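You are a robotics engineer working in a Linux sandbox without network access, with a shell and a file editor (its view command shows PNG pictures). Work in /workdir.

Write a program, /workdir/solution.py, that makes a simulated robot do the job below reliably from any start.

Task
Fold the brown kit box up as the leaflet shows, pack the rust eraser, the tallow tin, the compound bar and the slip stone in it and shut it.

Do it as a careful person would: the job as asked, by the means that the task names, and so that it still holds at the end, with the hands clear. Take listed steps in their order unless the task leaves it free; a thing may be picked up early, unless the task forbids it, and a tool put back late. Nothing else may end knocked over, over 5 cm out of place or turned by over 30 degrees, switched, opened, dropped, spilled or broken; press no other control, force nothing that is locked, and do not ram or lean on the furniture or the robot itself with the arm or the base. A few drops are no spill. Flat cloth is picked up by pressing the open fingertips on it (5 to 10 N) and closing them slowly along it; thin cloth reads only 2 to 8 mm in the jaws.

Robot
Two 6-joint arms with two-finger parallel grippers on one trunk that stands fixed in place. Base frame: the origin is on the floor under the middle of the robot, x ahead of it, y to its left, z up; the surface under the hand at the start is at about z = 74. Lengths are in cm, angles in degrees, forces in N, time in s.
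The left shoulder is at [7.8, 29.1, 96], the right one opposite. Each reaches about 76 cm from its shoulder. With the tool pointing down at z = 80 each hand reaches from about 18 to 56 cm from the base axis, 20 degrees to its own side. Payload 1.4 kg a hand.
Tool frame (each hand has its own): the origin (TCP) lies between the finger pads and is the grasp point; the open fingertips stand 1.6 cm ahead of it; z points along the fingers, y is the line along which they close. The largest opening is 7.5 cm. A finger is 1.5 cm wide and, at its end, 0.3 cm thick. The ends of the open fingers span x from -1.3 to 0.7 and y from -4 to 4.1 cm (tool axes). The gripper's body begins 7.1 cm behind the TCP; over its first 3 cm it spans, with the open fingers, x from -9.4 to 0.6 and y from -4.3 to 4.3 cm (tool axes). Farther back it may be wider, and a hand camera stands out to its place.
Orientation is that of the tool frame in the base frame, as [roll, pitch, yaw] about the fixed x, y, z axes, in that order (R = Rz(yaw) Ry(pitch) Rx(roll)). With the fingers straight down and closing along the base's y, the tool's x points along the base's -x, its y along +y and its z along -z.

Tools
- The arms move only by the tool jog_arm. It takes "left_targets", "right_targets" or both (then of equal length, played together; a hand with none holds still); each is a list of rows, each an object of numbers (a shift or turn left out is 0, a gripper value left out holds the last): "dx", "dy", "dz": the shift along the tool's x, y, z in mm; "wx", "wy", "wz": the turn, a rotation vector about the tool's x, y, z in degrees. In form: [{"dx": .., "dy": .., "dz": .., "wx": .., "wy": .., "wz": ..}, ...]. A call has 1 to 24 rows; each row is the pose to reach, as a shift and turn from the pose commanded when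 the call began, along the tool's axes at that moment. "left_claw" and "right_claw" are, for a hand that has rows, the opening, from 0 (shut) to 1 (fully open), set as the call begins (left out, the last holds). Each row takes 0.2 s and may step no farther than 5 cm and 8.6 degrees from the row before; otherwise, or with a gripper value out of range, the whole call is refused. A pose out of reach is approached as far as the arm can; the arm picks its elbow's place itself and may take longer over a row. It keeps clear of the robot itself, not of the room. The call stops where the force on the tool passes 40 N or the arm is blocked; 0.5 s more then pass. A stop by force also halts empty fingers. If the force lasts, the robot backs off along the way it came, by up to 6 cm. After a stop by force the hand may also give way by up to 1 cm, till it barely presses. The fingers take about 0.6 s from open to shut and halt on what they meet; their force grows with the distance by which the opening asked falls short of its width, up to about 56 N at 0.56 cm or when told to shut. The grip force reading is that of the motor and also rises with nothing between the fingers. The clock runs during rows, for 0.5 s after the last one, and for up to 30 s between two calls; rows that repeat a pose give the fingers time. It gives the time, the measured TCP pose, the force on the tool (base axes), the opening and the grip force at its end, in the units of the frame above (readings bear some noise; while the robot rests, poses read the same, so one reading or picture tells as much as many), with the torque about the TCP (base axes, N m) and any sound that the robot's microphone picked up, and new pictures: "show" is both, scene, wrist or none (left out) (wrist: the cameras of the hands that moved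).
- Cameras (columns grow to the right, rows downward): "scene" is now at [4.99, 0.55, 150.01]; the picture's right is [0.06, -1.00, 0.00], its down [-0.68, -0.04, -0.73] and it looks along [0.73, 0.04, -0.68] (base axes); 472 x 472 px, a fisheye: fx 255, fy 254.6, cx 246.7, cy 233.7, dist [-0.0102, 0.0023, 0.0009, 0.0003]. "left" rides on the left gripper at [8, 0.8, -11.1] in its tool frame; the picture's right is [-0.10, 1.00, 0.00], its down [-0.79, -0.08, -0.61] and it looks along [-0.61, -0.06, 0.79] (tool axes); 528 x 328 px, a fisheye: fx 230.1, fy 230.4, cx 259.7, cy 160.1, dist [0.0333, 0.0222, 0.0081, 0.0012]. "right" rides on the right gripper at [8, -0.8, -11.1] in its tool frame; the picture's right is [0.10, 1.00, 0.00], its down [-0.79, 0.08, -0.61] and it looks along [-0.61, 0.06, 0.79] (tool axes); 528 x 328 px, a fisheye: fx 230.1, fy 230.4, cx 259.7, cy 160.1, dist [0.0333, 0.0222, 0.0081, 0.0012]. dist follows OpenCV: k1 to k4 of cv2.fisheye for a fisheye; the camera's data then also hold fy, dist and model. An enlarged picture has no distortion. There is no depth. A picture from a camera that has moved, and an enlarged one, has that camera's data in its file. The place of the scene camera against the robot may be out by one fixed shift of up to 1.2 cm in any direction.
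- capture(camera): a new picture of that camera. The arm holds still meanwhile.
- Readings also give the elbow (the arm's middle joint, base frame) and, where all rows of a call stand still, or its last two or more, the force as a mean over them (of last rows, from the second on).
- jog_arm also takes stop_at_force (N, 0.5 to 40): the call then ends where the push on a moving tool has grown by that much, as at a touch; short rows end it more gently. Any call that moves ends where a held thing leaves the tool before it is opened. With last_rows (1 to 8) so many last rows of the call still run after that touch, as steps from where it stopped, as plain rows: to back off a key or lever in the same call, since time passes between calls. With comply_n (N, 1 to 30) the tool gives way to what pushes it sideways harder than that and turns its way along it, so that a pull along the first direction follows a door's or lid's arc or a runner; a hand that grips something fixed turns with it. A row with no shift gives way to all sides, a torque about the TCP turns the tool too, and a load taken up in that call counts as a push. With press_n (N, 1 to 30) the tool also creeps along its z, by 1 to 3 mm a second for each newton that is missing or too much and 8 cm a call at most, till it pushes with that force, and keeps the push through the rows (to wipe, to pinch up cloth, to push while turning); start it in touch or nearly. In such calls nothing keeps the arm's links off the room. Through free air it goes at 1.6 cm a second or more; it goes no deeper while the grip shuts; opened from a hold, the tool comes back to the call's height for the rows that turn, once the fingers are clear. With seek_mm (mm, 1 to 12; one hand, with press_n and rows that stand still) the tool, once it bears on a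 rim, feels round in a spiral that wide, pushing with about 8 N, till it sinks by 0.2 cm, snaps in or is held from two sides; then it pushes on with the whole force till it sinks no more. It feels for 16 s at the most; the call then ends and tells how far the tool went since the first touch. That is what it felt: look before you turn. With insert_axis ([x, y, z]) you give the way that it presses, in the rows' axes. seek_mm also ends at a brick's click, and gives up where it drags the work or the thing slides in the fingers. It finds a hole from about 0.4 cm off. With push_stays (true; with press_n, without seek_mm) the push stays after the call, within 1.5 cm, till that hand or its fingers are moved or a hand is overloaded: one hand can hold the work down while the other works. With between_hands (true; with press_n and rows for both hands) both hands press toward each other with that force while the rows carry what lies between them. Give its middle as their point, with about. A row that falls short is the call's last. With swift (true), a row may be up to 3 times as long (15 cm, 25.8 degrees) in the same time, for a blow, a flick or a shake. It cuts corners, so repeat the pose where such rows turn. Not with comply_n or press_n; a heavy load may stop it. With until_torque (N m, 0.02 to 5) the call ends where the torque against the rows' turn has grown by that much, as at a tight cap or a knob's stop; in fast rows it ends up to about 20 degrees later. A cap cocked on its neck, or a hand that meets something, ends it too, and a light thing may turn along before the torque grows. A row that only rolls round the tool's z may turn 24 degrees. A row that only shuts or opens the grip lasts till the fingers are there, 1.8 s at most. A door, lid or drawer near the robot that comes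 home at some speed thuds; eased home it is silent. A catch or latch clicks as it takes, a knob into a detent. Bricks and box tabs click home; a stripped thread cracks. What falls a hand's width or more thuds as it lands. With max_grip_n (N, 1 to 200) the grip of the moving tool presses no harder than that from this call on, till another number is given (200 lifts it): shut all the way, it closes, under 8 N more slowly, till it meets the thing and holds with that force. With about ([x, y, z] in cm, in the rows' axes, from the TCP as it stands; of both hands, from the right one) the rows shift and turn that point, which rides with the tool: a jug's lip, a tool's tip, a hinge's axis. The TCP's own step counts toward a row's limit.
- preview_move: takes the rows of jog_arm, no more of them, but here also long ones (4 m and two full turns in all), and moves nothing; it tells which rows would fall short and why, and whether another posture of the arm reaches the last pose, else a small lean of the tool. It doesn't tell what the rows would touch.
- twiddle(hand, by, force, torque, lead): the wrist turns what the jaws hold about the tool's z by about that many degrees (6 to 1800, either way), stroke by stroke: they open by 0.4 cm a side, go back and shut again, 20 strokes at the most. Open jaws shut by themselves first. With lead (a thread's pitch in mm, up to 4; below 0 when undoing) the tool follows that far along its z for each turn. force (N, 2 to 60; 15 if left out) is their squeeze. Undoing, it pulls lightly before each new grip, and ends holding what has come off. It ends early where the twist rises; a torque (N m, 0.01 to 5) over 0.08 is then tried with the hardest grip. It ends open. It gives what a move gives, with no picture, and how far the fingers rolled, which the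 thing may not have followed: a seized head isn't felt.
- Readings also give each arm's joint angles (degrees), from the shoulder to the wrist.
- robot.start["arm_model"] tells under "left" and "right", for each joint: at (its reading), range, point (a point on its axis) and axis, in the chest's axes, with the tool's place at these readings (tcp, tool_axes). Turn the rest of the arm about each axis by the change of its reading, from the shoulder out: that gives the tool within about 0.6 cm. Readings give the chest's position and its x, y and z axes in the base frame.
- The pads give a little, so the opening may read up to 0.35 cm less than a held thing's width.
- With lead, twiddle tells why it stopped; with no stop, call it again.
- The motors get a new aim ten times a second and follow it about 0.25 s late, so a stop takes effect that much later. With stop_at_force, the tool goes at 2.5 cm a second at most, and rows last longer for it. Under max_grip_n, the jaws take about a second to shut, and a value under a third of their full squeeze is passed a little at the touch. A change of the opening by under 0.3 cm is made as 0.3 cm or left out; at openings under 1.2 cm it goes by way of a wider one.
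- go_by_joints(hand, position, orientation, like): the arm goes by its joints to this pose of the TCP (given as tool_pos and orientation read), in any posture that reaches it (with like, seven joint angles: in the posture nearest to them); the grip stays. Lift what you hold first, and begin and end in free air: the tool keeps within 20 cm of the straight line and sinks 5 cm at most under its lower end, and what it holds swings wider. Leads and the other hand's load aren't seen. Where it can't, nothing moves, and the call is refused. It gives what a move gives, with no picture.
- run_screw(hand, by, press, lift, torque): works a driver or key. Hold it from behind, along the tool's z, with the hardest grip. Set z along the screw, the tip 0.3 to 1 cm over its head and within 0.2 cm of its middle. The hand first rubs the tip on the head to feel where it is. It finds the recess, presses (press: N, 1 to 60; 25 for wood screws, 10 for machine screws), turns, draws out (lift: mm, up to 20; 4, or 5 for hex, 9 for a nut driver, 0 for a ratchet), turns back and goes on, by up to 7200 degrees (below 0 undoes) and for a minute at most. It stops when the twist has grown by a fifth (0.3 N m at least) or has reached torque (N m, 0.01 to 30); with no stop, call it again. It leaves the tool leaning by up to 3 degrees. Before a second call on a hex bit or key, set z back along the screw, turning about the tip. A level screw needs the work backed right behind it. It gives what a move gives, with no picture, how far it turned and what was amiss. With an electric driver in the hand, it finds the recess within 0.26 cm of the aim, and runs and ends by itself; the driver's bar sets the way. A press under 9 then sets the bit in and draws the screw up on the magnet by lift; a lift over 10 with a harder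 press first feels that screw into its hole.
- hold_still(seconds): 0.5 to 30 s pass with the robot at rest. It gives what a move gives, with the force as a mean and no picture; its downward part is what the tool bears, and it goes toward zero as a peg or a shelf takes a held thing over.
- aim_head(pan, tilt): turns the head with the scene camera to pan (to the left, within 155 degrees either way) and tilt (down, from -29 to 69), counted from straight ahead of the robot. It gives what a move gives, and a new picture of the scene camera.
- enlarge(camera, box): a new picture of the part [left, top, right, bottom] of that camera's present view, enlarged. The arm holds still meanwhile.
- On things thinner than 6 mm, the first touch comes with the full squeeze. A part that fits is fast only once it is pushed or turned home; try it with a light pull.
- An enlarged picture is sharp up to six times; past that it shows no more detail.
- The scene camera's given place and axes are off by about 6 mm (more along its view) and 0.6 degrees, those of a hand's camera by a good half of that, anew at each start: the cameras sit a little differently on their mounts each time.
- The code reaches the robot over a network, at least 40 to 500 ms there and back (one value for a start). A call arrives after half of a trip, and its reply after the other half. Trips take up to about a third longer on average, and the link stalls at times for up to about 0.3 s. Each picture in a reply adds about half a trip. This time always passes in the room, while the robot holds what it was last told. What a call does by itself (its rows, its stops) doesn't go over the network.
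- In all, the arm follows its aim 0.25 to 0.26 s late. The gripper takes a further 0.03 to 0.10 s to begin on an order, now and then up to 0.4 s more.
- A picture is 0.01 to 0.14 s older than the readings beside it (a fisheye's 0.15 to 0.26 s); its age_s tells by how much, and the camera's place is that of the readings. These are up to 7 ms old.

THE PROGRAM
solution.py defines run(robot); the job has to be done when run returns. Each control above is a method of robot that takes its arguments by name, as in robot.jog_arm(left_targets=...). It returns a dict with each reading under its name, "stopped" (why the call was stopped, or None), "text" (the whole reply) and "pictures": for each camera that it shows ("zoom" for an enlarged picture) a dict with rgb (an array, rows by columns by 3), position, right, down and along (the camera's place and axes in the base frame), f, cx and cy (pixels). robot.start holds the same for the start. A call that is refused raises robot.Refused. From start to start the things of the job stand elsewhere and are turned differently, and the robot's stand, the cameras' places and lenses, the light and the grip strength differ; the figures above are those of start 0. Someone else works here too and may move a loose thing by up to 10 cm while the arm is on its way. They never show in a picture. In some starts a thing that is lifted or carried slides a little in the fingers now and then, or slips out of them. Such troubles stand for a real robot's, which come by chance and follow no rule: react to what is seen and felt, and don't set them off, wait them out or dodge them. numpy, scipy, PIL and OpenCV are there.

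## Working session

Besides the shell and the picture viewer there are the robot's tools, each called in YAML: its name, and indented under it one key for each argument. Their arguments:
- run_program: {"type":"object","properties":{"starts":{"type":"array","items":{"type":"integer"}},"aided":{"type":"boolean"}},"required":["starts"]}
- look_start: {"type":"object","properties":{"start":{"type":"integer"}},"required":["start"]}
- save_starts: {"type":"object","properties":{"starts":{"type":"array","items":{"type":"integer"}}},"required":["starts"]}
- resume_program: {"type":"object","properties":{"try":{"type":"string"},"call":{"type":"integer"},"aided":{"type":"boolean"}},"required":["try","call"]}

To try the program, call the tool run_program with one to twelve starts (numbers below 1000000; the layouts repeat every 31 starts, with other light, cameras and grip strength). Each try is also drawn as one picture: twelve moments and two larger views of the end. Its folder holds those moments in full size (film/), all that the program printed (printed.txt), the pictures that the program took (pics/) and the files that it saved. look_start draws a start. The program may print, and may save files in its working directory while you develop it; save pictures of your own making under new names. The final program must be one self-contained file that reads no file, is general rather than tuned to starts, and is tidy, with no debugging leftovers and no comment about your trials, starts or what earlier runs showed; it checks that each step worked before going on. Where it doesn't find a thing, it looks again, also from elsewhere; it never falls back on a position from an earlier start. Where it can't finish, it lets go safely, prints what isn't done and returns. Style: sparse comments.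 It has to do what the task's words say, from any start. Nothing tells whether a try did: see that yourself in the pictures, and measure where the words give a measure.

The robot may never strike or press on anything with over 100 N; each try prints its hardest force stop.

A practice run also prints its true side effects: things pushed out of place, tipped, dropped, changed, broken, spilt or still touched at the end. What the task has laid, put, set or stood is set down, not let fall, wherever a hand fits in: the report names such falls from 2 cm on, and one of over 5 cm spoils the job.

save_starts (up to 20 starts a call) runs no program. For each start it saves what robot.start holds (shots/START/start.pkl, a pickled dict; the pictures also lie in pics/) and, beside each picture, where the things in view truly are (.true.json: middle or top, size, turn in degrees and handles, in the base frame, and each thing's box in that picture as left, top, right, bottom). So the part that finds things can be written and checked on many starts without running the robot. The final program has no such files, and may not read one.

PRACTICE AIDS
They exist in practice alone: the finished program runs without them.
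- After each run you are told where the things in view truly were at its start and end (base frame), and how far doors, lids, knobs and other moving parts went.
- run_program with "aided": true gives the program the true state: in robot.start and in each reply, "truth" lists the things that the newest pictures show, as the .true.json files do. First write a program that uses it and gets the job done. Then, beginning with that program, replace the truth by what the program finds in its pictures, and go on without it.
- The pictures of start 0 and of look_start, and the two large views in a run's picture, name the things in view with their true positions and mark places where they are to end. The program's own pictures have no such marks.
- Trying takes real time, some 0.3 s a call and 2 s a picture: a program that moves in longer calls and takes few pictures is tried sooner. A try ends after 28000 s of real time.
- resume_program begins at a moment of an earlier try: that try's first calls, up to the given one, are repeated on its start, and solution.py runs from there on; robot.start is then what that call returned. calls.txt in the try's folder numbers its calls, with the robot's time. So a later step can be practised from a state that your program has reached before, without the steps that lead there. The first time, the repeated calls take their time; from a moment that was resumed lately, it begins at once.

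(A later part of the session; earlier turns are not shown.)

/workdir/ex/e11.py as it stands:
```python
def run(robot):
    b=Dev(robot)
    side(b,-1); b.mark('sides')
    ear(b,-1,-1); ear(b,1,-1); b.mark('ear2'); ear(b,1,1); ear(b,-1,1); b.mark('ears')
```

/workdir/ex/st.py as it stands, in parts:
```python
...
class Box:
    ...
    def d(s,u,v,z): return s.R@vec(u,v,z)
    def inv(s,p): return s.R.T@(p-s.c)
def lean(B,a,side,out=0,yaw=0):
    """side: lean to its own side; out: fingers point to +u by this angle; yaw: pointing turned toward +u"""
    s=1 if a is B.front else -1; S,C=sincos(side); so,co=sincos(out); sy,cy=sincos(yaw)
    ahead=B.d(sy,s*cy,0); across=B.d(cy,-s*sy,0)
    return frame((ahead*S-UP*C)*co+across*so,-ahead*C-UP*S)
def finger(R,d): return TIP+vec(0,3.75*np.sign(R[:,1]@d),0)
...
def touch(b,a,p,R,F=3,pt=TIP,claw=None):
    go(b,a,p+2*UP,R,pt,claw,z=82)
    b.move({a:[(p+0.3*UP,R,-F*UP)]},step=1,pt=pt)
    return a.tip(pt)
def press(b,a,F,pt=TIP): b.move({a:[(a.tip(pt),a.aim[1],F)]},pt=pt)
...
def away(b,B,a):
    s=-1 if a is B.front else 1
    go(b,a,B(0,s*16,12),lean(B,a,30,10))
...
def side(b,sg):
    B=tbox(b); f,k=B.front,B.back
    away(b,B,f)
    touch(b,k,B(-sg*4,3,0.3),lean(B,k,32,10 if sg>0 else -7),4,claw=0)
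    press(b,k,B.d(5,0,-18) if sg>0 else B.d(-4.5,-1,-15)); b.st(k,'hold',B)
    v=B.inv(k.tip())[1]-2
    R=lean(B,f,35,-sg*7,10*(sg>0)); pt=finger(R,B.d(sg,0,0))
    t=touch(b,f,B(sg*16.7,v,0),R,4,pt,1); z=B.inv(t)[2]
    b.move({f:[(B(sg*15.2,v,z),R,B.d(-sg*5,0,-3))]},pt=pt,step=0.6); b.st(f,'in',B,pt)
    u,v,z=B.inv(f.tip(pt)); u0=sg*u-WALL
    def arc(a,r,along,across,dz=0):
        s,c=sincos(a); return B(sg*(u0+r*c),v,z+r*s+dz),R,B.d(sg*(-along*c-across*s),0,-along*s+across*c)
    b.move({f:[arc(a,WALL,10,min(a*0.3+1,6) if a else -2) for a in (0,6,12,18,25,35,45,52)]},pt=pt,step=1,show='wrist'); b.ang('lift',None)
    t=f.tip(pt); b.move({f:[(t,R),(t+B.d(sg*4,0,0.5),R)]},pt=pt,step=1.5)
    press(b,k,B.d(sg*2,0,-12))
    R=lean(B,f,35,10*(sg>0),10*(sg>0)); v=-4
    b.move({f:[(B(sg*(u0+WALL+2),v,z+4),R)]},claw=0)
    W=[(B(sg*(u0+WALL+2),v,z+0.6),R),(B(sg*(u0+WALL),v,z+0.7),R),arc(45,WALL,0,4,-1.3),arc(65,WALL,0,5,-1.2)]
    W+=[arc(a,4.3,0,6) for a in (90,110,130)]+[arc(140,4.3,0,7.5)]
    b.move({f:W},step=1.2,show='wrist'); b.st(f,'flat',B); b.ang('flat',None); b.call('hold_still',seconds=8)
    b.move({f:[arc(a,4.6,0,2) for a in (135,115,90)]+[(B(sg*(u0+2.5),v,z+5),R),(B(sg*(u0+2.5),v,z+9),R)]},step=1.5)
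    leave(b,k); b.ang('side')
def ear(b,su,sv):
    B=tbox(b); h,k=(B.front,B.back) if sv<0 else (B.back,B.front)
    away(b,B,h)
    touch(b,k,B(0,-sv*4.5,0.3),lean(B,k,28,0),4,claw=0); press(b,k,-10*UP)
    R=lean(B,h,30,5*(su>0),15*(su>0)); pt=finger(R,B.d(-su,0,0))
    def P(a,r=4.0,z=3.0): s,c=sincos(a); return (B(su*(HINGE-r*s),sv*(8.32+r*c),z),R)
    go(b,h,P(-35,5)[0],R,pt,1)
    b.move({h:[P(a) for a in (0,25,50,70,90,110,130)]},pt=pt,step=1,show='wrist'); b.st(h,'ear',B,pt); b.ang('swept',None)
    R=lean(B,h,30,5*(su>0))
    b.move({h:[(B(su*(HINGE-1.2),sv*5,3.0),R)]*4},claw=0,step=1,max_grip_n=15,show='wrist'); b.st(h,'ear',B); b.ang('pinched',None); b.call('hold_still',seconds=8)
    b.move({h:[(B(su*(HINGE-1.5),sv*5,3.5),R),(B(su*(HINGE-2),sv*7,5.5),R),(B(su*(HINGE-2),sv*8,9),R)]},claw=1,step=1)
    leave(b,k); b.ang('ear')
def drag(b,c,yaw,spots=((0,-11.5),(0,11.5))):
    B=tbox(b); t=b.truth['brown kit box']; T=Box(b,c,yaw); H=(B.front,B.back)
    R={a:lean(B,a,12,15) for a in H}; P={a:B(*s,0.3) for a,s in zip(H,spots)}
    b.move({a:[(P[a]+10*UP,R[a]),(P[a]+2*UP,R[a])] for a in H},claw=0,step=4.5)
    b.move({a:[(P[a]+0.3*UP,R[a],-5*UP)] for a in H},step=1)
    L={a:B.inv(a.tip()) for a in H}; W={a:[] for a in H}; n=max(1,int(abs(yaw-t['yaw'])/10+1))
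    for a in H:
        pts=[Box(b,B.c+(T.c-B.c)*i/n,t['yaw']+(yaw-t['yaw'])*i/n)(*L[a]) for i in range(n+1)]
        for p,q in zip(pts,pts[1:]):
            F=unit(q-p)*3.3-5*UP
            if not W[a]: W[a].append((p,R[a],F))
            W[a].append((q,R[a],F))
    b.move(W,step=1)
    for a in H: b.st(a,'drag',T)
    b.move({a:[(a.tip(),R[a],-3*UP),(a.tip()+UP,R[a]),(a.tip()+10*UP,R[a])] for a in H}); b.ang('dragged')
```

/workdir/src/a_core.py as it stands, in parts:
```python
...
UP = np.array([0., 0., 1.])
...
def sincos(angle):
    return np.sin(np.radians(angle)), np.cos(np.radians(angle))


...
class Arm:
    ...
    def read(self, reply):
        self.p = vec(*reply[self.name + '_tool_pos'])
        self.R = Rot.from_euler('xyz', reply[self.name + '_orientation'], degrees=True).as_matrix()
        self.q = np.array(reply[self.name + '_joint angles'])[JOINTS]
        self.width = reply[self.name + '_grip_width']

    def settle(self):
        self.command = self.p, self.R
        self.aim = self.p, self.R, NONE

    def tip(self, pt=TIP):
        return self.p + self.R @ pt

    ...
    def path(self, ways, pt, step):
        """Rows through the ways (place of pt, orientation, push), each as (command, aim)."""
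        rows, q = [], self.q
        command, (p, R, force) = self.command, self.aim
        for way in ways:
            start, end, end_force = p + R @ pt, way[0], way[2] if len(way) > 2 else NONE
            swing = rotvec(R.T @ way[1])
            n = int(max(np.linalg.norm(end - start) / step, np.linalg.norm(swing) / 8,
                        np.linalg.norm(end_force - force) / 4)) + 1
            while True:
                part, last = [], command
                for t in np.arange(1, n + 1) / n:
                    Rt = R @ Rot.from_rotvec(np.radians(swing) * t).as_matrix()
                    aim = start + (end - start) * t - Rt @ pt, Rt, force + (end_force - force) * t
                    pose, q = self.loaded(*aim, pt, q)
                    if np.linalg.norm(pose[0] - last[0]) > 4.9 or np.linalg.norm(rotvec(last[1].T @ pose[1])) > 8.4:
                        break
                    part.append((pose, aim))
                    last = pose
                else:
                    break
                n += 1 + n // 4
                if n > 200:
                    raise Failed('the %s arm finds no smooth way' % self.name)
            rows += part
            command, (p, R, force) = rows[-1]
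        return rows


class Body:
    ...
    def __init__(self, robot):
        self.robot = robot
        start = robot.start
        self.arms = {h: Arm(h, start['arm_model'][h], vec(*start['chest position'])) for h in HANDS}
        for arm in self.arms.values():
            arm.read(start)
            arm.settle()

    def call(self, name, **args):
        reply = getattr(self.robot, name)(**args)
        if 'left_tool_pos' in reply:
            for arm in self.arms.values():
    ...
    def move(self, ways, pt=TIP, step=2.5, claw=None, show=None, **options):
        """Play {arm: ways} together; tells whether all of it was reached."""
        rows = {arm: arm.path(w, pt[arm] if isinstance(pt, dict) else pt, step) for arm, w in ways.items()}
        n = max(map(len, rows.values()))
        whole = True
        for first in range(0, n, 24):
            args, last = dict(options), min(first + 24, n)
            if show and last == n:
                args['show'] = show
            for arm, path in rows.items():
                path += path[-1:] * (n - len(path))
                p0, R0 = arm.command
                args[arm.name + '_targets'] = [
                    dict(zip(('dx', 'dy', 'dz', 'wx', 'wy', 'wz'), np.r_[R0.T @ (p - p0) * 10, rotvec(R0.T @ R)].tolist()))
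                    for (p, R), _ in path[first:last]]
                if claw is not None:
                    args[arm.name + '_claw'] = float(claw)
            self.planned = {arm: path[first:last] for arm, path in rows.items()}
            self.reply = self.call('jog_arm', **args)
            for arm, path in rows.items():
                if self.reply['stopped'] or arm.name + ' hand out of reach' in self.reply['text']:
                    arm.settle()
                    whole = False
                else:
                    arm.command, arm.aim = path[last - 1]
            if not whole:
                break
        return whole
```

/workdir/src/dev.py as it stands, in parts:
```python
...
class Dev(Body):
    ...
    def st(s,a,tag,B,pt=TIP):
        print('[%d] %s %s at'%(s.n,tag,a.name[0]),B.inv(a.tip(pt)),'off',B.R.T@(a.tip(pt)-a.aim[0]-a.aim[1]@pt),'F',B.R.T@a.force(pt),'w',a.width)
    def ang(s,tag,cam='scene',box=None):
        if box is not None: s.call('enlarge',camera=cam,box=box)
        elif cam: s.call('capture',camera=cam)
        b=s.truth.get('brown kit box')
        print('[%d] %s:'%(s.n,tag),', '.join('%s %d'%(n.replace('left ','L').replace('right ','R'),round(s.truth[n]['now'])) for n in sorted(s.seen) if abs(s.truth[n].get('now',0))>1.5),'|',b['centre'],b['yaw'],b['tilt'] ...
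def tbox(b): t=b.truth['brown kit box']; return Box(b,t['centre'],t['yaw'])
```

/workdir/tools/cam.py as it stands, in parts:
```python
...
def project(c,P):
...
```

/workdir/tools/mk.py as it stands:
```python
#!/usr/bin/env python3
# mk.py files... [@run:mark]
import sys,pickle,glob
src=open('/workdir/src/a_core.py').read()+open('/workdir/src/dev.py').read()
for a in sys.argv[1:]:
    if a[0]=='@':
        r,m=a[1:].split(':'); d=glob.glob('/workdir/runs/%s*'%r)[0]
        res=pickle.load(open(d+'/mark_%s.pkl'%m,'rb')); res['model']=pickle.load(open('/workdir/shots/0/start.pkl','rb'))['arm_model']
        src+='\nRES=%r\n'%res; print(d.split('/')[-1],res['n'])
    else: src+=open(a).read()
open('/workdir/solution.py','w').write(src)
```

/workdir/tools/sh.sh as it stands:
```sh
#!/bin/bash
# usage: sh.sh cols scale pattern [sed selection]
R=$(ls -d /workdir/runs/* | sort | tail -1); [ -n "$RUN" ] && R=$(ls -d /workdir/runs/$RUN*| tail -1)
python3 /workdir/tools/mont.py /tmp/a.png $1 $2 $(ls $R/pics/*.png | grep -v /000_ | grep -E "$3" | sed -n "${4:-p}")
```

```bash
cd /workdir; python3 - <<'E'
s=open('src/a_core.py').read()
s=s.replace("""            for arm, path in rows.items():
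                if self.reply['stopped'] or arm.name + ' hand out of reach' in self.reply['text']:
                    arm.settle()
                    whole = False
                else:
                    arm.command, arm.aim = path[last - 1]
""","""            for arm in self.arms.values():
                if self.reply['stopped'] or arm.name + ' hand out of reach' in self.reply['text']:
                    arm.settle()
                    whole = False
                elif arm in rows:
                    arm.command, arm.aim = rows[arm][last - 1]
""")
s=s.replace("np.linalg.norm(end_force - force) / 4)) + 1","np.linalg.norm(end_force - force) / (2 * step))) + 1")
open('src/a_core.py','w').write(s)
s=open('ex/st.py').read()
s=s.replace("b.move({a:[(p+0.3*UP,R,-F*UP)]},step=1,pt=pt)","b.move({a:[(p+0.6*UP,R),(p+0.4*UP,R,-F*UP)]},step=0.45,pt=pt)")
s=s.replace("b.move({a:[(P[a]+0.3*UP,R[a],-5*UP)] for a in H},step=1)","b.move({a:[(P[a]+0.6*UP,R[a]),(P[a]+0.4*UP,R[a],-5*UP)] for a in H},step=0.5)")
s=s.replace("""; z=B.inv(t)[2]
    b.move({f:[(B(sg*15.2,v,z),R,B.d(-sg*5,0,-3))]},pt=pt,step=0.6)""","""; _,v,z=B.inv(t); b.st(f,'down',B,pt)
    b.move({f:[(t,R,-2.5*UP),(B(sg*15.2,v,z),R,B.d(-sg*5,0,-2.5))]},pt=pt,step=0.6)""")
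s=s.replace("3.0),R)]*4","3.0),R)]*12")
open('ex/st.py','w').write(s)
E
tools/mk.py ex/st.py ex/e11.py @020:far; tools/sh.sh 2 1 'right' '2,3p'
```

```text
020_start1 22
```

resume_program:
  try: "020_start1"
  call: 22
  aided: true

```text
start 1: the program ran to its end; ended at 225 s after 60 calls; force stops 0; side effects: none; picture: runs/023_start1/film.png
truly, at the start (base frame, cm): brown kit box middle [43.0, -5.8, 74.1], turned 5.0 degrees; rust eraser middle [28.8, 29.8, 75.0], turned -16.0 degrees; brown kit box inside top [43.0, -5.7, 74.3], turned 5.0 degrees; tallow tin middle [32.6, -39.8, 75.0], turned 162.0 degrees; compound bar middle [45.7, 39.8, 75.0], turned -84.0 degrees; slip stone middle [56.1, -33.9, 74.9], turned 162.0 degrees; brown kit box left front ear middle [31.7, -18.2, 74.1], turned to -0.0 degrees (shut 90.0, open 0.0); brown kit box left side middle [30.7, -7.0, 74.1], turned to 0.0 degrees (shut 90.0, open 0.0); brown kit box left back ear middle [29.6, 4.2, 74.1], turned to 0.0 degrees (shut 90.0, open 0.0); brown kit box left lid wing middle [29.6, 15.7, 74.1], turned to 0.0 degrees (shut 90.0, open 0.0); brown kit box front wall middle [44.1, -17.2, 74.1], turned to -0.0 degrees (shut 90.0, open 0.0); brown kit box wall top middle [44.4, -20.3, 74.1], turned to -0.0 degrees (shut 90.0, open 0.0); brown kit box inner wall middle [44.7, -23.3, 74.1], turned to -0.0 degrees (shut 90.0, open 0.0); brown kit box back wall middle [41.9, 5.5, 74.1], turned to -0.0 degrees (shut 90.0, open 0.0); brown kit box lid middle [40.9, 16.4, 74.1], turned to 0.0 degrees (shut 90.0, open 0.0); brown kit box lid flap middle [39.9, 26.8, 74.1], turned to 0.0 degrees (shut 90.0, open 0.0)
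truly, at the end (base frame, cm): brown kit box middle [40.4, -7.1, 74.1], turned 3.0 degrees; rust eraser middle [28.5, 29.9, 75.0], turned -18.0 degrees; brown kit box inside top [40.4, -6.9, 74.3], turned 3.0 degrees; tallow tin middle [32.6, -39.8, 75.0], turned 162.0 degrees; slip stone middle [56.1, -33.9, 74.9], turned 162.0 degrees; brown kit box left back ear middle [27.4, 3.6, 74.2], turned to 0.1 degrees (shut 90.0, open 0.0); brown kit box right front ear middle [48.3, -14.4, 77.5], turned to 102.3 degrees (shut 90.0, open 0.0); brown kit box front wall middle [40.9, -18.5, 74.2], turned to 0.0 degrees (shut 90.0, open 0.0); brown kit box back wall middle [39.8, 4.3, 74.2], turned to 0.0 degrees (shut 90.0, open 0.0); brown kit box wall top middle [41.1, -21.6, 74.2], turned to 0.3 degrees (shut 90.0, open 0.0); brown kit box left side middle [28.0, -7.7, 74.2], turned to 0.1 degrees (shut 90.0, open 0.0); brown kit box right side middle [50.7, -6.6, 76.8], turned to 75.5 degrees (shut 90.0, open 0.0); brown kit box inner wall middle [41.2, -24.6, 74.2], turned to -0.0 degrees (shut 90.0, open 0.0); brown kit box right back ear middle [47.5, 1.0, 77.5], turned to 102.5 degrees (shut 90.0, open 0.0); brown kit box left lid wing middle [27.9, 15.0, 74.2], turned to 0.1 degrees (shut 90.0, open 0.0); brown kit box left front ear middle [28.5, -18.9, 74.2], turned to 0.0 degrees (shut 90.0, open 0.0)
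truly, parts that move: brown kit box left front ear turns from 90 (shut) to 0 (open) degrees: -0 at the start, -0 to -0 on the way, 0 at the end; brown kit box left side turns from 90 (shut) to 0 (open) degrees: 0 at the start, 0 to 0.2 on the way, 0.1 at the end; brown kit box left back ear turns from 90 (shut) to 0 (open) degrees: 0 at the start, 0 to 0.2 on the way, 0.1 at the end; brown kit box left lid wing turns from 90 (shut) to 0 (open) degrees: 0 at the start, 0 to 0.1 on the way, 0.1 at the end; brown kit box front wall turns from 90 (shut) to 0 (open) degrees: -0 at the start, -0 to 0.2 on the way, 0 at the end; brown kit box wall top turns from 90 (shut) to 0 (open) degrees: -0 at the start, -0 to 0.4 on the way, 0.3 at the end; brown kit box inner wall turns from 90 (shut) to 0 (open) degrees: -0 at the start, -0 to -0 on the way, -0 at the end; brown kit box back wall turns from 90 (shut) to 0 (open) degrees: -0 at the start, -0 to 0.1 on the way, 0 at the end
[26] hold l at [3.3 3.  0.7] off [-0.5 -0.  -0.3] F [ -4.1  -0.6 -13.5] w 0.0
[28] down r at [-16.7   1.    0.8] off [0.  0.1 0.4] F [  0.5   3.3 -10.3] w 7.49
[29] in r at [-15.2   0.7   0.8] off [-0.  -0.4  0. ] F [ 4.9  1.8 -5.3] w 7.49
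[30] lift: Rside 75 | [40.8, -7.1, 74.1] 1.0 0
[34] flat r at [-3.5 -4.6  3.5] off [ 2.8 -0.6 -0. ] F [ 0.4  0.1 -1.1] w 0.0
[34] flat: Rside 75 | [40.8, -7.1, 74.1] 1.0 0
[38] side: Rside 75 | [40.8, -7.1, 74.1] 1.0 0
MARK sides 38
[44] ear r at [-6.6 -5.8  2.9] off [-0.  -0.1 -0.1] F [-0.  -0.2  0.6] w 7.45
[44] swept: Rside 75 | [40.8, -7.1, 74.1] 1.0 0
[45] ear r at [-8.4 -5.1  3. ] off [ 0.  -0.1  0. ] F [-0.   0.3 -0.9] w 2.34
[45] pinched: Rside 75 | [40.8, -7.1, 74.1] 1.0 0
[49] ear: Rside 75 | [40.8, -7.1, 74.1] 1.0 0
[55] ear r at [ 6.8 -6.4  3.2] off [ 0.2 -0.6  0.2] F [-0.1  1.4 -1.6] w 7.45
[55] swept: Rfront ear 124, Rside 81 | [40.7, -7.1, 74.1] 1.0 0
[56] ear r at [ 8.9 -5.4  3.1] off [ 0.4 -0.4  0.1] F [-0.3  0.8 -0.3] w 2.48
[56] pinched: Rfront ear 146, Rside 90 | [40.7, -7.1, 74.1] 1.0 0
[60] ear: Rfront ear 102, Rside 75 | [40.7, -7.1, 74.2] 1.0 0
MARK ear2 60
[66] ear l at [6.8 6.3 3.1] off [0.3 0.6 0.1] F [-0.3 -1.1 -1.4] w 7.45
[66] swept: Rback ear 125, Rfront ear 102, Rside 79 | [40.7, -7.1, 74.1] 1.0 0
[67] ear l at [8.8 5.4 3.3] off [0.4 0.4 0.3] F [-0.1 -0.9 -1. ] w 2.74
[67] pinched: Rback ear 145, Rfront ear 102, Rside 88 | [40.7, -7.1, 74.1] 1.0 0
[71] ear: Rback ear 102, Rfront ear 102, Rside 76 | [40.4, -7.1, 74.1] 3.0 0
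[77] ear l at [-6.6  5.9  3.1] off [-0.1  0.1  0.1] F [ 0.3 -0.4 -1. ] w 7.49
[77] swept: Rfront ear 102, Rside 76 | [40.4, -7.1, 74.1] 3.0 0
[78] ear l at [-8.6  4.9  3.2] off [-0.1 -0.1  0.2] F [ 0.1 -0.1 -0.7] w 2.38
[78] pinched: Rback ear 102, Rfront ear 102, Rside 76 | [40.4, -7.1, 74.1] 3.0 0
[82] ear: Rback ear 102, Rfront ear 102, Rside 76 | [40.4, -7.1, 74.1] 3.0 0
MARK ears 82
```

```bash
cd /workdir; cat > ex/e12.py <<'E'
def run(robot):
    b=Dev(robot); B=tbox(b); f,k=B.front,B.back; sg=-1
    away(b,B,f)
    touch(b,k,B(-sg*4,3,0.3),lean(B,k,32,-7),4,claw=0)
    press(b,k,B.d(-4.5,-1,-15))
    v=B.inv(k.tip())[1]-2
    R=lean(B,f,35,-sg*7,0); pt=finger(R,B.d(sg,0,0))
    t=touch(b,f,B(sg*16.7,v,0),R,2,pt,1); _,v,z=B.inv(t); b.st(f,'down',B,pt); b.ang('','right')
    b.move({f:[(t,R,-2*UP),(B(sg*15.2,v,z),R,B.d(-sg*5,0,-2))]},pt=pt,step=0.6,show='wrist'); b.st(f,'in',B,pt)
    u,v,z=B.inv(f.tip(pt)); u0=sg*u-WALL
    def arc(a,r,along,across,dz=0):
        s,c=sincos(a); return B(sg*(u0+r*c),v,z+r*s+dz),R,B.d(sg*(-along*c-across*s),0,-along*s+across*c)
    for a in (0,6,12,18):
        b.move({f:[arc(a,WALL,10,min(a*0.3+1,6) if a else -2)]},pt=pt,step=1,show='wrist'); b.st(f,a,B,pt); b.ang('lift',None)
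E
tools/mk.py ex/st.py ex/e12.py @020:far
cat > tools/crop.py <<'E'
#!/usr/bin/env python3
# crop.py pattern x0 y0 x1 y1 scale cols [a:b]   (latest run or RUN=)
import sys,glob,os,cv2,re,numpy as np
R=sorted(glob.glob('/workdir/runs/%s*'%os.environ.get('RUN','')))[-1]
f=[x for x in sorted(glob.glob(R+'/pics/*.png')) if re.search(sys.argv[1],os.path.basename(x)) and '/000_' not in x]
x0,y0,x1,y1=map(int,sys.argv[2:6]); s=float(sys.argv[6]); c=int(sys.argv[7])
if len(sys.argv)>8: f=eval('f[%s]'%sys.argv[8]) if ':' in sys.argv[8] else [f[int(i)] for i in sys.argv[8].split(',')]
I=[]
for x in f:
    im=cv2.resize(cv2.imread(x)[y0:y1,x0:x1],None,fx=s,fy=s,interpolation=cv2.INTER_CUBIC); cv2.putText(im,os.path.basename(x)[:-4],(3,12),0,.4,(0,255,255)); I.append(im)
I+=[I[0]*0]*(-len(I)%c)
cv2.imwrite('/tmp/a.png',np.vstack([np.hstack(I[i:i+c]) for i in range(0,len(I),c)]))
E
chmod +x tools/crop.py
```

```text
020_start1 22
```

resume_program:
  try: "020_start1"
  call: 22
  aided: true

```text
start 1: the program ran to its end; ended at 69 s after 12 calls; force stops 0; side effects: care box is still touched; picture: runs/024_start1/film.png
truly, at the start (base frame, cm): brown kit box middle [43.0, -5.8, 74.1], turned 5.0 degrees; rust eraser middle [28.8, 29.8, 75.0], turned -16.0 degrees; brown kit box inside top [43.0, -5.7, 74.3], turned 5.0 degrees; tallow tin middle [32.6, -39.8, 75.0], turned 162.0 degrees; compound bar middle [45.7, 39.8, 75.0], turned -84.0 degrees; slip stone middle [56.1, -33.9, 74.9], turned 162.0 degrees; brown kit box left front ear middle [31.7, -18.2, 74.1], turned to -0.0 degrees (shut 90.0, open 0.0); brown kit box left side middle [30.7, -7.0, 74.1], turned to 0.0 degrees (shut 90.0, open 0.0); brown kit box left back ear middle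 [29.6, 4.2, 74.1], turned to 0.0 degrees (shut 90.0, open 0.0); brown kit box left lid wing middle [29.6, 15.7, 74.1], turned to 0.0 degrees (shut 90.0, open 0.0); brown kit box front wall middle [44.1, -17.2, 74.1], turned to -0.0 degrees (shut 90.0, open 0.0); brown kit box wall top middle [44.4, -20.3, 74.1], turned to -0.0 degrees (shut 90.0, open 0.0); brown kit box inner wall middle [44.7, -23.3, 74.1], turned to -0.0 degrees (shut 90.0, open 0.0); brown kit box back wall middle [41.9, 5.5, 74.1], turned to -0.0 degrees (shut 90.0, open 0.0); brown kit box lid middle [40.9, 16.4, 74.1], turned to 0.0 degrees (shut 90.0, open 0.0); brown kit box lid flap middle [39.9, 26.8, 74.1], turned to 0.0 degrees (shut 90.0, open 0.0)
truly, at the end (base frame, cm): brown kit box middle [41.1, -7.2, 74.1], turned 2.0 degrees; rust eraser middle [28.7, 29.8, 75.0], turned -16.0 degrees; brown kit box inside top [41.1, -7.1, 74.3], turned 2.0 degrees; tallow tin middle [32.6, -39.8, 75.0], turned 162.0 degrees; compound bar middle [45.7, 39.8, 75.0], turned -84.0 degrees; slip stone middle [56.1, -33.9, 74.9], turned 162.0 degrees; brown kit box right side middle [51.5, -6.8, 76.8], turned to 74.9 degrees (shut 90.0, open 0.0); brown kit box back wall middle [40.6, 4.2, 74.1], turned to 0.1 degrees (shut 90.0, open 0.0); brown kit box right back ear middle [51.1, 4.5, 76.8], turned to -1.2 degrees (shut 90.0, open 0.0); brown kit box left side middle [28.7, -7.8, 74.2], turned to 0.0 degrees (shut 90.0, open 0.0); brown kit box front wall middle [41.6, -18.7, 74.2], turned to 0.4 degrees (shut 90.0, open 0.0); brown kit box left back ear middle [28.2, 3.5, 74.2], turned to 0.1 degrees (shut 90.0, open 0.0); brown kit box left front ear middle [29.2, -19.0, 74.2], turned to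 0.0 degrees (shut 90.0, open 0.0); brown kit box right front ear middle [52.0, -18.0, 76.8], turned to -1.1 degrees (shut 90.0, open 0.0); brown kit box wall top middle [41.8, -21.7, 74.2], turned to 0.4 degrees (shut 90.0, open 0.0); brown kit box lid middle [40.2, 15.1, 74.2], turned to -0.1 degrees (shut 90.0, open 0.0)
truly, parts that move: brown kit box left front ear turns from 90 (shut) to 0 (open) degrees: -0 at the start, -0 to -0 on the way, 0 at the end; brown kit box left side turns from 90 (shut) to 0 (open) degrees: 0 at the start, 0 to 0.4 on the way, 0 at the end; brown kit box left back ear turns from 90 (shut) to 0 (open) degrees: 0 at the start, 0 to 0.1 on the way, 0.1 at the end; brown kit box left lid wing turns from 90 (shut) to 0 (open) degrees: 0 at the start, 0 to 0 on the way, 0 at the end; brown kit box front wall turns from 90 (shut) to 0 (open) degrees: -0 at the start, -0 to 0.4 on the way, 0.4 at the end; brown kit box wall top turns from 90 (shut) to 0 (open) degrees: -0 at the start, -0 to 0.4 on the way, 0.4 at the end; brown kit box inner wall turns from 90 (shut) to 0 (open) degrees: -0 at the start, -0 to -0 on the way, -0 at the end; brown kit box back wall turns from 90 (shut) to 0 (open) degrees: -0 at the start, -0 to 0.1 on the way, 0.1 at the end
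[28] down r at [-16.7   1.    0.8] off [-0.   0.   0.4] F [ 0.6  3.5 -9. ] w 7.49
[29] : Rside 75 | [40.7, -7.1, 74.1] 1.0 0
[30] in r at [-14.9   0.8   0.9] off [ 0.3 -0.2  0. ] F [ 4.4  1.1 -3.2] w 7.49
[31] 0 r at [-14.3   0.7   0.9] off [ 0.6 -0.2  0. ] F [ 8.8  0.5 -1.8] w 7.49
[31] lift: Rside 75 | [41.0, -7.2, 74.1] 2.0 0
[32] 6 r at [-7.5  2.9  4.2] off [7.3 2.1 2.8] F [ 0.7 -2.5  4.2] w 7.49
[32] lift: Rside 75 | [41.1, -7.2, 74.1] 2.0 0
[33] 12 r at [-6.5  3.   5.6] off [8.3 2.2 3.6] F [-0.3 -1.1  1.3] w 7.49
[33] lift: Rside 75 | [41.1, -7.2, 74.1] 2.0 0
[34] 18 r at [-6.3  3.   6.2] off [8.3 2.1 3.6] F [-0.5 -1.1  1.5] w 7.49
[34] lift: Rside 75 | [41.1, -7.2, 74.1] 2.0 0
```

```bash
cd /workdir; tools/crop.py right 170 70 400 190 1.8 3 -6:
```

```text
(no output)
```

View /tmp/a.png

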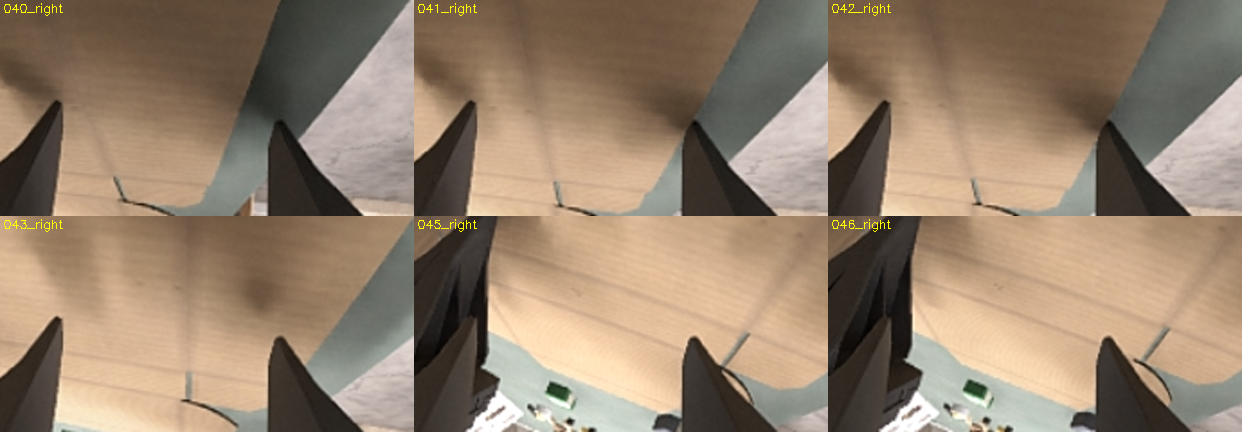

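```bash
cd /workdir; cat runs/024_start1/pics/042_right.json; cat > tools/ov.py <<'E'
import sys,json,cv2,numpy as np
sys.path.insert(0,'/workdir/tools'); from cam import project
def load(f):
    c=json.load(open(f[:-4]+'.json')); c={k:(np.array(v) if isinstance(v,list) else v) for k,v in c.items()}; c['bgr']=cv2.imread(f); return c
def ov(f,x,y,yaw,S=2):
    c=load(f); im=cv2.resize(c['bgr'],None,fx=S,fy=S,interpolation=cv2.INTER_CUBIC); a=np.radians(yaw); R=np.array([[np.cos(a),-np.sin(a)],[np.sin(a),np.cos(a)]])
    L=[((u,-14.2),(u,14.2)) for u in(-15.2,-9.64,9.64)]+[((-15.2,v),(9.64,v)) for v in(-8.5,8.5,14.2,-14.2)]+[((-9.2,30.5),(9.2,30.5))]
    for p,q in L:
        P=np.linspace(p,q,60)@R.T+[x,y]; uv=project(c,np.c_[P,np.full(60,74.3)])
        for u in uv: cv2.circle(im,(int((u[0]+.5)*S),int((u[1]+.5)*S)),1,(255,0,0),-1)
    return im
E
python3 - <<'E'
exec(open('/workdir/tools/ov.py').read())
d='/workdir/runs/024_start1/pics/'
cv2.imwrite('/tmp/a.png',np.hstack([ov(d+'040_right.png',40.7,-7.1,1)[:450,150:850],ov(d+'042_right.png',41,-7.2,2)[:450,150:850]]))
E
```

```text
{"position": [29.19, -20.95, 80.95], "right": [-0.9828, -0.0163, -0.1843], "down": [-0.1801, 0.3115, 0.933], "along": [0.0423, 0.9501, -0.309], "f": 230.1, "cx": 259.7, "cy": 160.1, "fy": 230.4, "dist": [0.0333, 0.0222, 0.0081, 0.0012], "model": "fisheye", "age_s": 0.203}
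```

View /tmp/a.png

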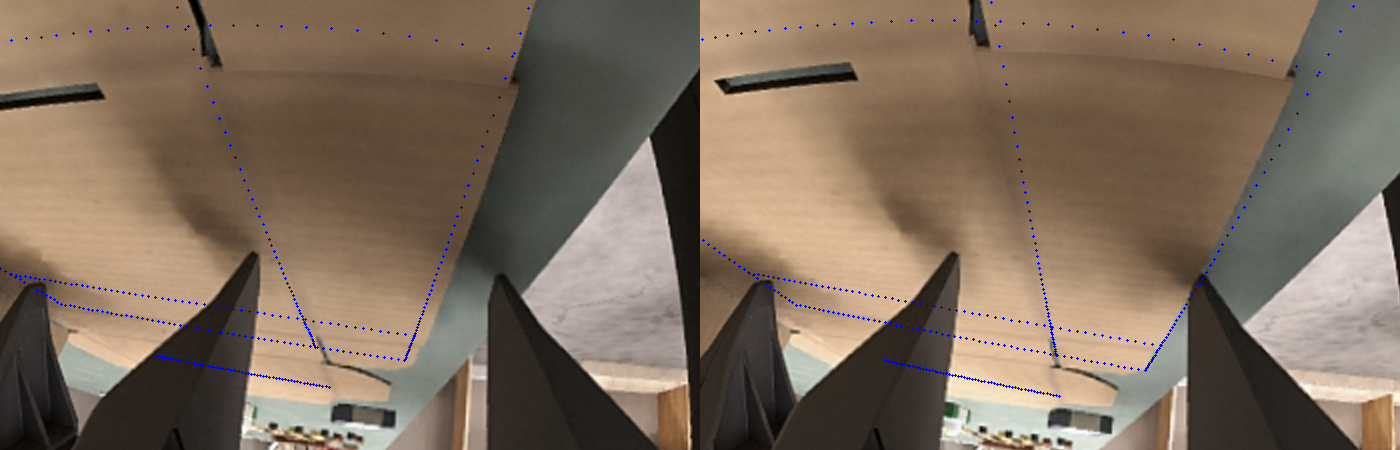

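```bash
cd /workdir; cat > ex/e12.py <<'E'
def run(robot):
    b=Dev(robot); B=tbox(b); f,k=B.front,B.back; sg=-1
    away(b,B,f)
    touch(b,k,B(-sg*4,5,0.3),lean(B,k,36,-7),4,claw=0)
    press(b,k,B.d(-4.5,-1,-15))
    for sd,out,yaw in ((35,7,0),(35,7,-15),(35,18,-15),(20,7,0),(20,7,-15),(20,18,-15),(8,7,0),(8,18,0)):
        R=lean(B,f,sd,out,yaw); pt=finger(R,B.d(sg,0,0)); v=-1
        t=touch(b,f,B(sg*16.2,v,0.3),R,2,pt,1); _,v,z=B.inv(t)
        b.move({f:[(t,R,-2.5*UP),(B(sg*15.0,v,z),R,B.d(-sg*5,0,-2.5))]},pt=pt,step=0.6)
        b.move({f:[(f.tip(pt),R,B.d(-sg*8,0,-3))]},pt=pt,step=0.6)
        u,v,z=B.inv(f.tip(pt)); o=[]
        for N,a in ((8,0),(8,3),(8,6),(6.5,6),(5,6),(4,6),(3,6),(2,6)):
            b.move({f:[(B(u,v,z+a*0.097),R,B.d(-sg*N,0,a*0.35))]},pt=pt,step=0.5,show='wrist' if (N,a) in((8,6),(4,6)) else None)
            d=B.inv(f.tip(pt))-[u,v,z]
            if (N,a) in((8,6),(4,6)): o.append(b.truth['left side']['now'])
            if d[0]>1: break
        print((sd,out,yaw),'u,z %.1f %.1f'%(u,z),'ended at',(N,a),d,o)
        b.move({f:[(f.tip(pt),R),(B(sg*16.5,v,3),R)]},pt=pt)
    b.ang('end')
E
tools/mk.py ex/st.py ex/e12.py @020:far
```

```text
020_start1 22
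```

resume_program:
  try: "020_start1"
  call: 22
  aided: true

```text
start 1: the program ran to its end; ended at 200 s after 90 calls; force stops 0; side effects: care box is still touched; picture: runs/025_start1/film.png
truly, at the start (base frame, cm): brown kit box middle [43.0, -5.8, 74.1], turned 5.0 degrees; rust eraser middle [28.8, 29.8, 75.0], turned -16.0 degrees; brown kit box inside top [43.0, -5.7, 74.3], turned 5.0 degrees; tallow tin middle [32.6, -39.8, 75.0], turned 162.0 degrees; compound bar middle [45.7, 39.8, 75.0], turned -84.0 degrees; slip stone middle [56.1, -33.9, 74.9], turned 162.0 degrees; brown kit box left front ear middle [31.7, -18.2, 74.1], turned to -0.0 degrees (shut 90.0, open 0.0); brown kit box left side middle [30.7, -7.0, 74.1], turned to 0.0 degrees (shut 90.0, open 0.0); brown kit box left back ear middle [29.6, 4.2, 74.1], turned to 0.0 degrees (shut 90.0, open 0.0); brown kit box left lid wing middle [29.6, 15.7, 74.1], turned to 0.0 degrees (shut 90.0, open 0.0); brown kit box front wall middle [44.1, -17.2, 74.1], turned to -0.0 degrees (shut 90.0, open 0.0); brown kit box wall top middle [44.4, -20.3, 74.1], turned to -0.0 degrees (shut 90.0, open 0.0); brown kit box inner wall middle [44.7, -23.3, 74.1], turned to -0.0 degrees (shut 90.0, open 0.0); brown kit box back wall middle [41.9, 5.5, 74.1], turned to -0.0 degrees (shut 90.0, open 0.0); brown kit box lid middle [40.9, 16.4, 74.1], turned to 0.0 degrees (shut 90.0, open 0.0); brown kit box lid flap middle [39.9, 26.8, 74.1], turned to 0.0 degrees (shut 90.0, open 0.0)
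truly, at the end (base frame, cm): brown kit box middle [42.5, -7.8, 74.1], turned 11.0 degrees; rust eraser middle [28.5, 29.8, 75.0], turned -19.0 degrees; brown kit box inside top [42.4, -7.6, 74.3], turned 11.0 degrees; tallow tin middle [32.6, -39.8, 75.0], turned 162.0 degrees; slip stone middle [56.1, -33.9, 74.9], turned 162.0 degrees; brown kit box back wall middle [40.2, 3.4, 74.1], turned to 0.1 degrees (shut 90.0, open 0.0); brown kit box right back ear middle [50.5, 5.3, 76.8], turned to -1.0 degrees (shut 90.0, open 0.0); brown kit box right side middle [52.6, -5.8, 76.8], turned to 74.6 degrees (shut 90.0, open 0.0); brown kit box left side middle [30.3, -10.2, 74.2], turned to 0.0 degrees (shut 90.0, open 0.0); brown kit box left back ear middle [28.1, 0.8, 74.2], turned to 0.2 degrees (shut 90.0, open 0.0); brown kit box front wall middle [44.7, -19.0, 74.2], turned to 0.0 degrees (shut 90.0, open 0.0); brown kit box lid middle [38.1, 14.1, 74.2], turned to -0.1 degrees (shut 90.0, open 0.0); brown kit box right lid wing middle [49.1, 16.7, 74.2], turned to 0.0 degrees (shut 90.0, open 0.0); brown kit box left front ear middle [32.5, -21.3, 74.2], turned to 0.0 degrees (shut 90.0, open 0.0); brown kit box right front ear middle [54.9, -16.8, 76.8], turned to -1.0 degrees (shut 90.0, open 0.0); brown kit box wall top middle [45.3, -22.0, 74.2], turned to 0.3 degrees (shut 90.0, open 0.0)
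truly, parts that move: brown kit box left front ear turns from 90 (shut) to 0 (open) degrees: -0 at the start, -0 to -0 on the way, 0 at the end; brown kit box left side turns from 90 (shut) to 0 (open) degrees: 0 at the start, 0 to 4.9 on the way, 0 at the end; brown kit box left back ear turns from 90 (shut) to 0 (open) degrees: 0 at the start, 0 to 0.2 on the way, 0.2 at the end; brown kit box left lid wing turns from 90 (shut) to 0 (open) degrees: 0 at the start, 0 to 0.1 on the way, 0.1 at the end; brown kit box front wall turns from 90 (shut) to 0 (open) degrees: -0 at the start, -0 to 0.2 on the way, 0 at the end; brown kit box wall top turns from 90 (shut) to 0 (open) degrees: -0 at the start, -0 to 0.4 on the way, 0.3 at the end; brown kit box inner wall turns from 90 (shut) to 0 (open) degrees: -0 at the start, -0 to -0 on the way, -0 at the end; brown kit box back wall turns from 90 (shut) to 0 (open) degrees: -0 at the start, -0 to 0.1 on the way, 0.1 at the end
he arm can: row 1 (row 1: the arm would meet the other arm; short by 0.8 cm and 0.0 degrees)
  [94]  right hand out of reach, approached as far as the arm can: row 1 (row 1: the arm would meet the other arm; short by 0.9 cm and 0.0 degrees)
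  [95]  right hand out of reach, approached as far as the arm can: row 1 (row 1: the arm would meet the other arm; short by 0.9 cm and 1.0 degrees)
  [96]  right hand out of reach, approached as far as the arm can: row 1 (row 1: the arm would meet the other arm; short by 0.9 cm and 1.0 degrees)
(8, 7, 0) u,z -6.3 2.1 ended at (2, 6) [-0.2 -0.5  0.1] [0.8, 0.8]
  [97]  right hand out of reach, approached as far as the arm can: row 1 (row 1: the arm would meet the other arm; short by 0.5 cm and 8.0 degrees)
  [98]  right hand out of reach, approached as far as the arm can: row 1 (row 1: the arm would meet the other arm; short by 2.0 cm and 0.0 degrees)
  [102]  right hand out of reach, approached as far as the arm can: row 7 (row 7: the arm would meet the other arm; short by 0.5 cm and 0.0 degrees)
  [103]  right hand out of reach, approached as far as the arm can: row 1 (row 1: the arm would meet the other arm; short by 0.7 cm and 0.0 degrees)
  [104]  right hand out of reach, approached as far as the arm can: row 1 (row 1: the arm would meet the other arm; short by 0.7 cm and 0.0 degrees)
  [105]  right hand out of reach, approached as far as the arm can: row 1 (row 1: the arm would meet the other arm; short by 0.8 cm and 0.0 degrees)
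  [106]  right hand out of reach, approached as far as the arm can: row 1 (row 1: the arm would meet the other arm; short by 0.9 cm and 1.0 degrees)
  [107]  right hand out of reach, approached as far as the arm can: row 1 (row 1: the arm would meet the other arm; short by 0.9 cm and 1.0 degrees)
  [108]  right hand out of reach, approached as far as the arm can: row 1 (row 1: the arm would meet the other arm; short by 0.9 cm and 1.0 degrees)
  [109]  right hand out of reach, approached as far as the arm can: row 1 (row 1: the arm would meet the other arm; short by 1.0 cm and 2.0 degrees)
  [110]  right hand out of reach, approached as far as the arm can: row 1 (row 1: the arm would meet the other arm; short by 1.0 cm and 3.0 degrees)
(8, 18, 0) u,z -4.8 4.1 ended at (2, 6) [0. 0. 0.] [0.0, 0.0]
  [111]  right hand out of reach, approached as far as the arm can: row 1 (row 1: the arm would meet the other arm; short by 0.5 cm and 7.0 degrees)
[112] end: Rside 75 | [42.5, -7.8, 74.1] 11.0 0
```

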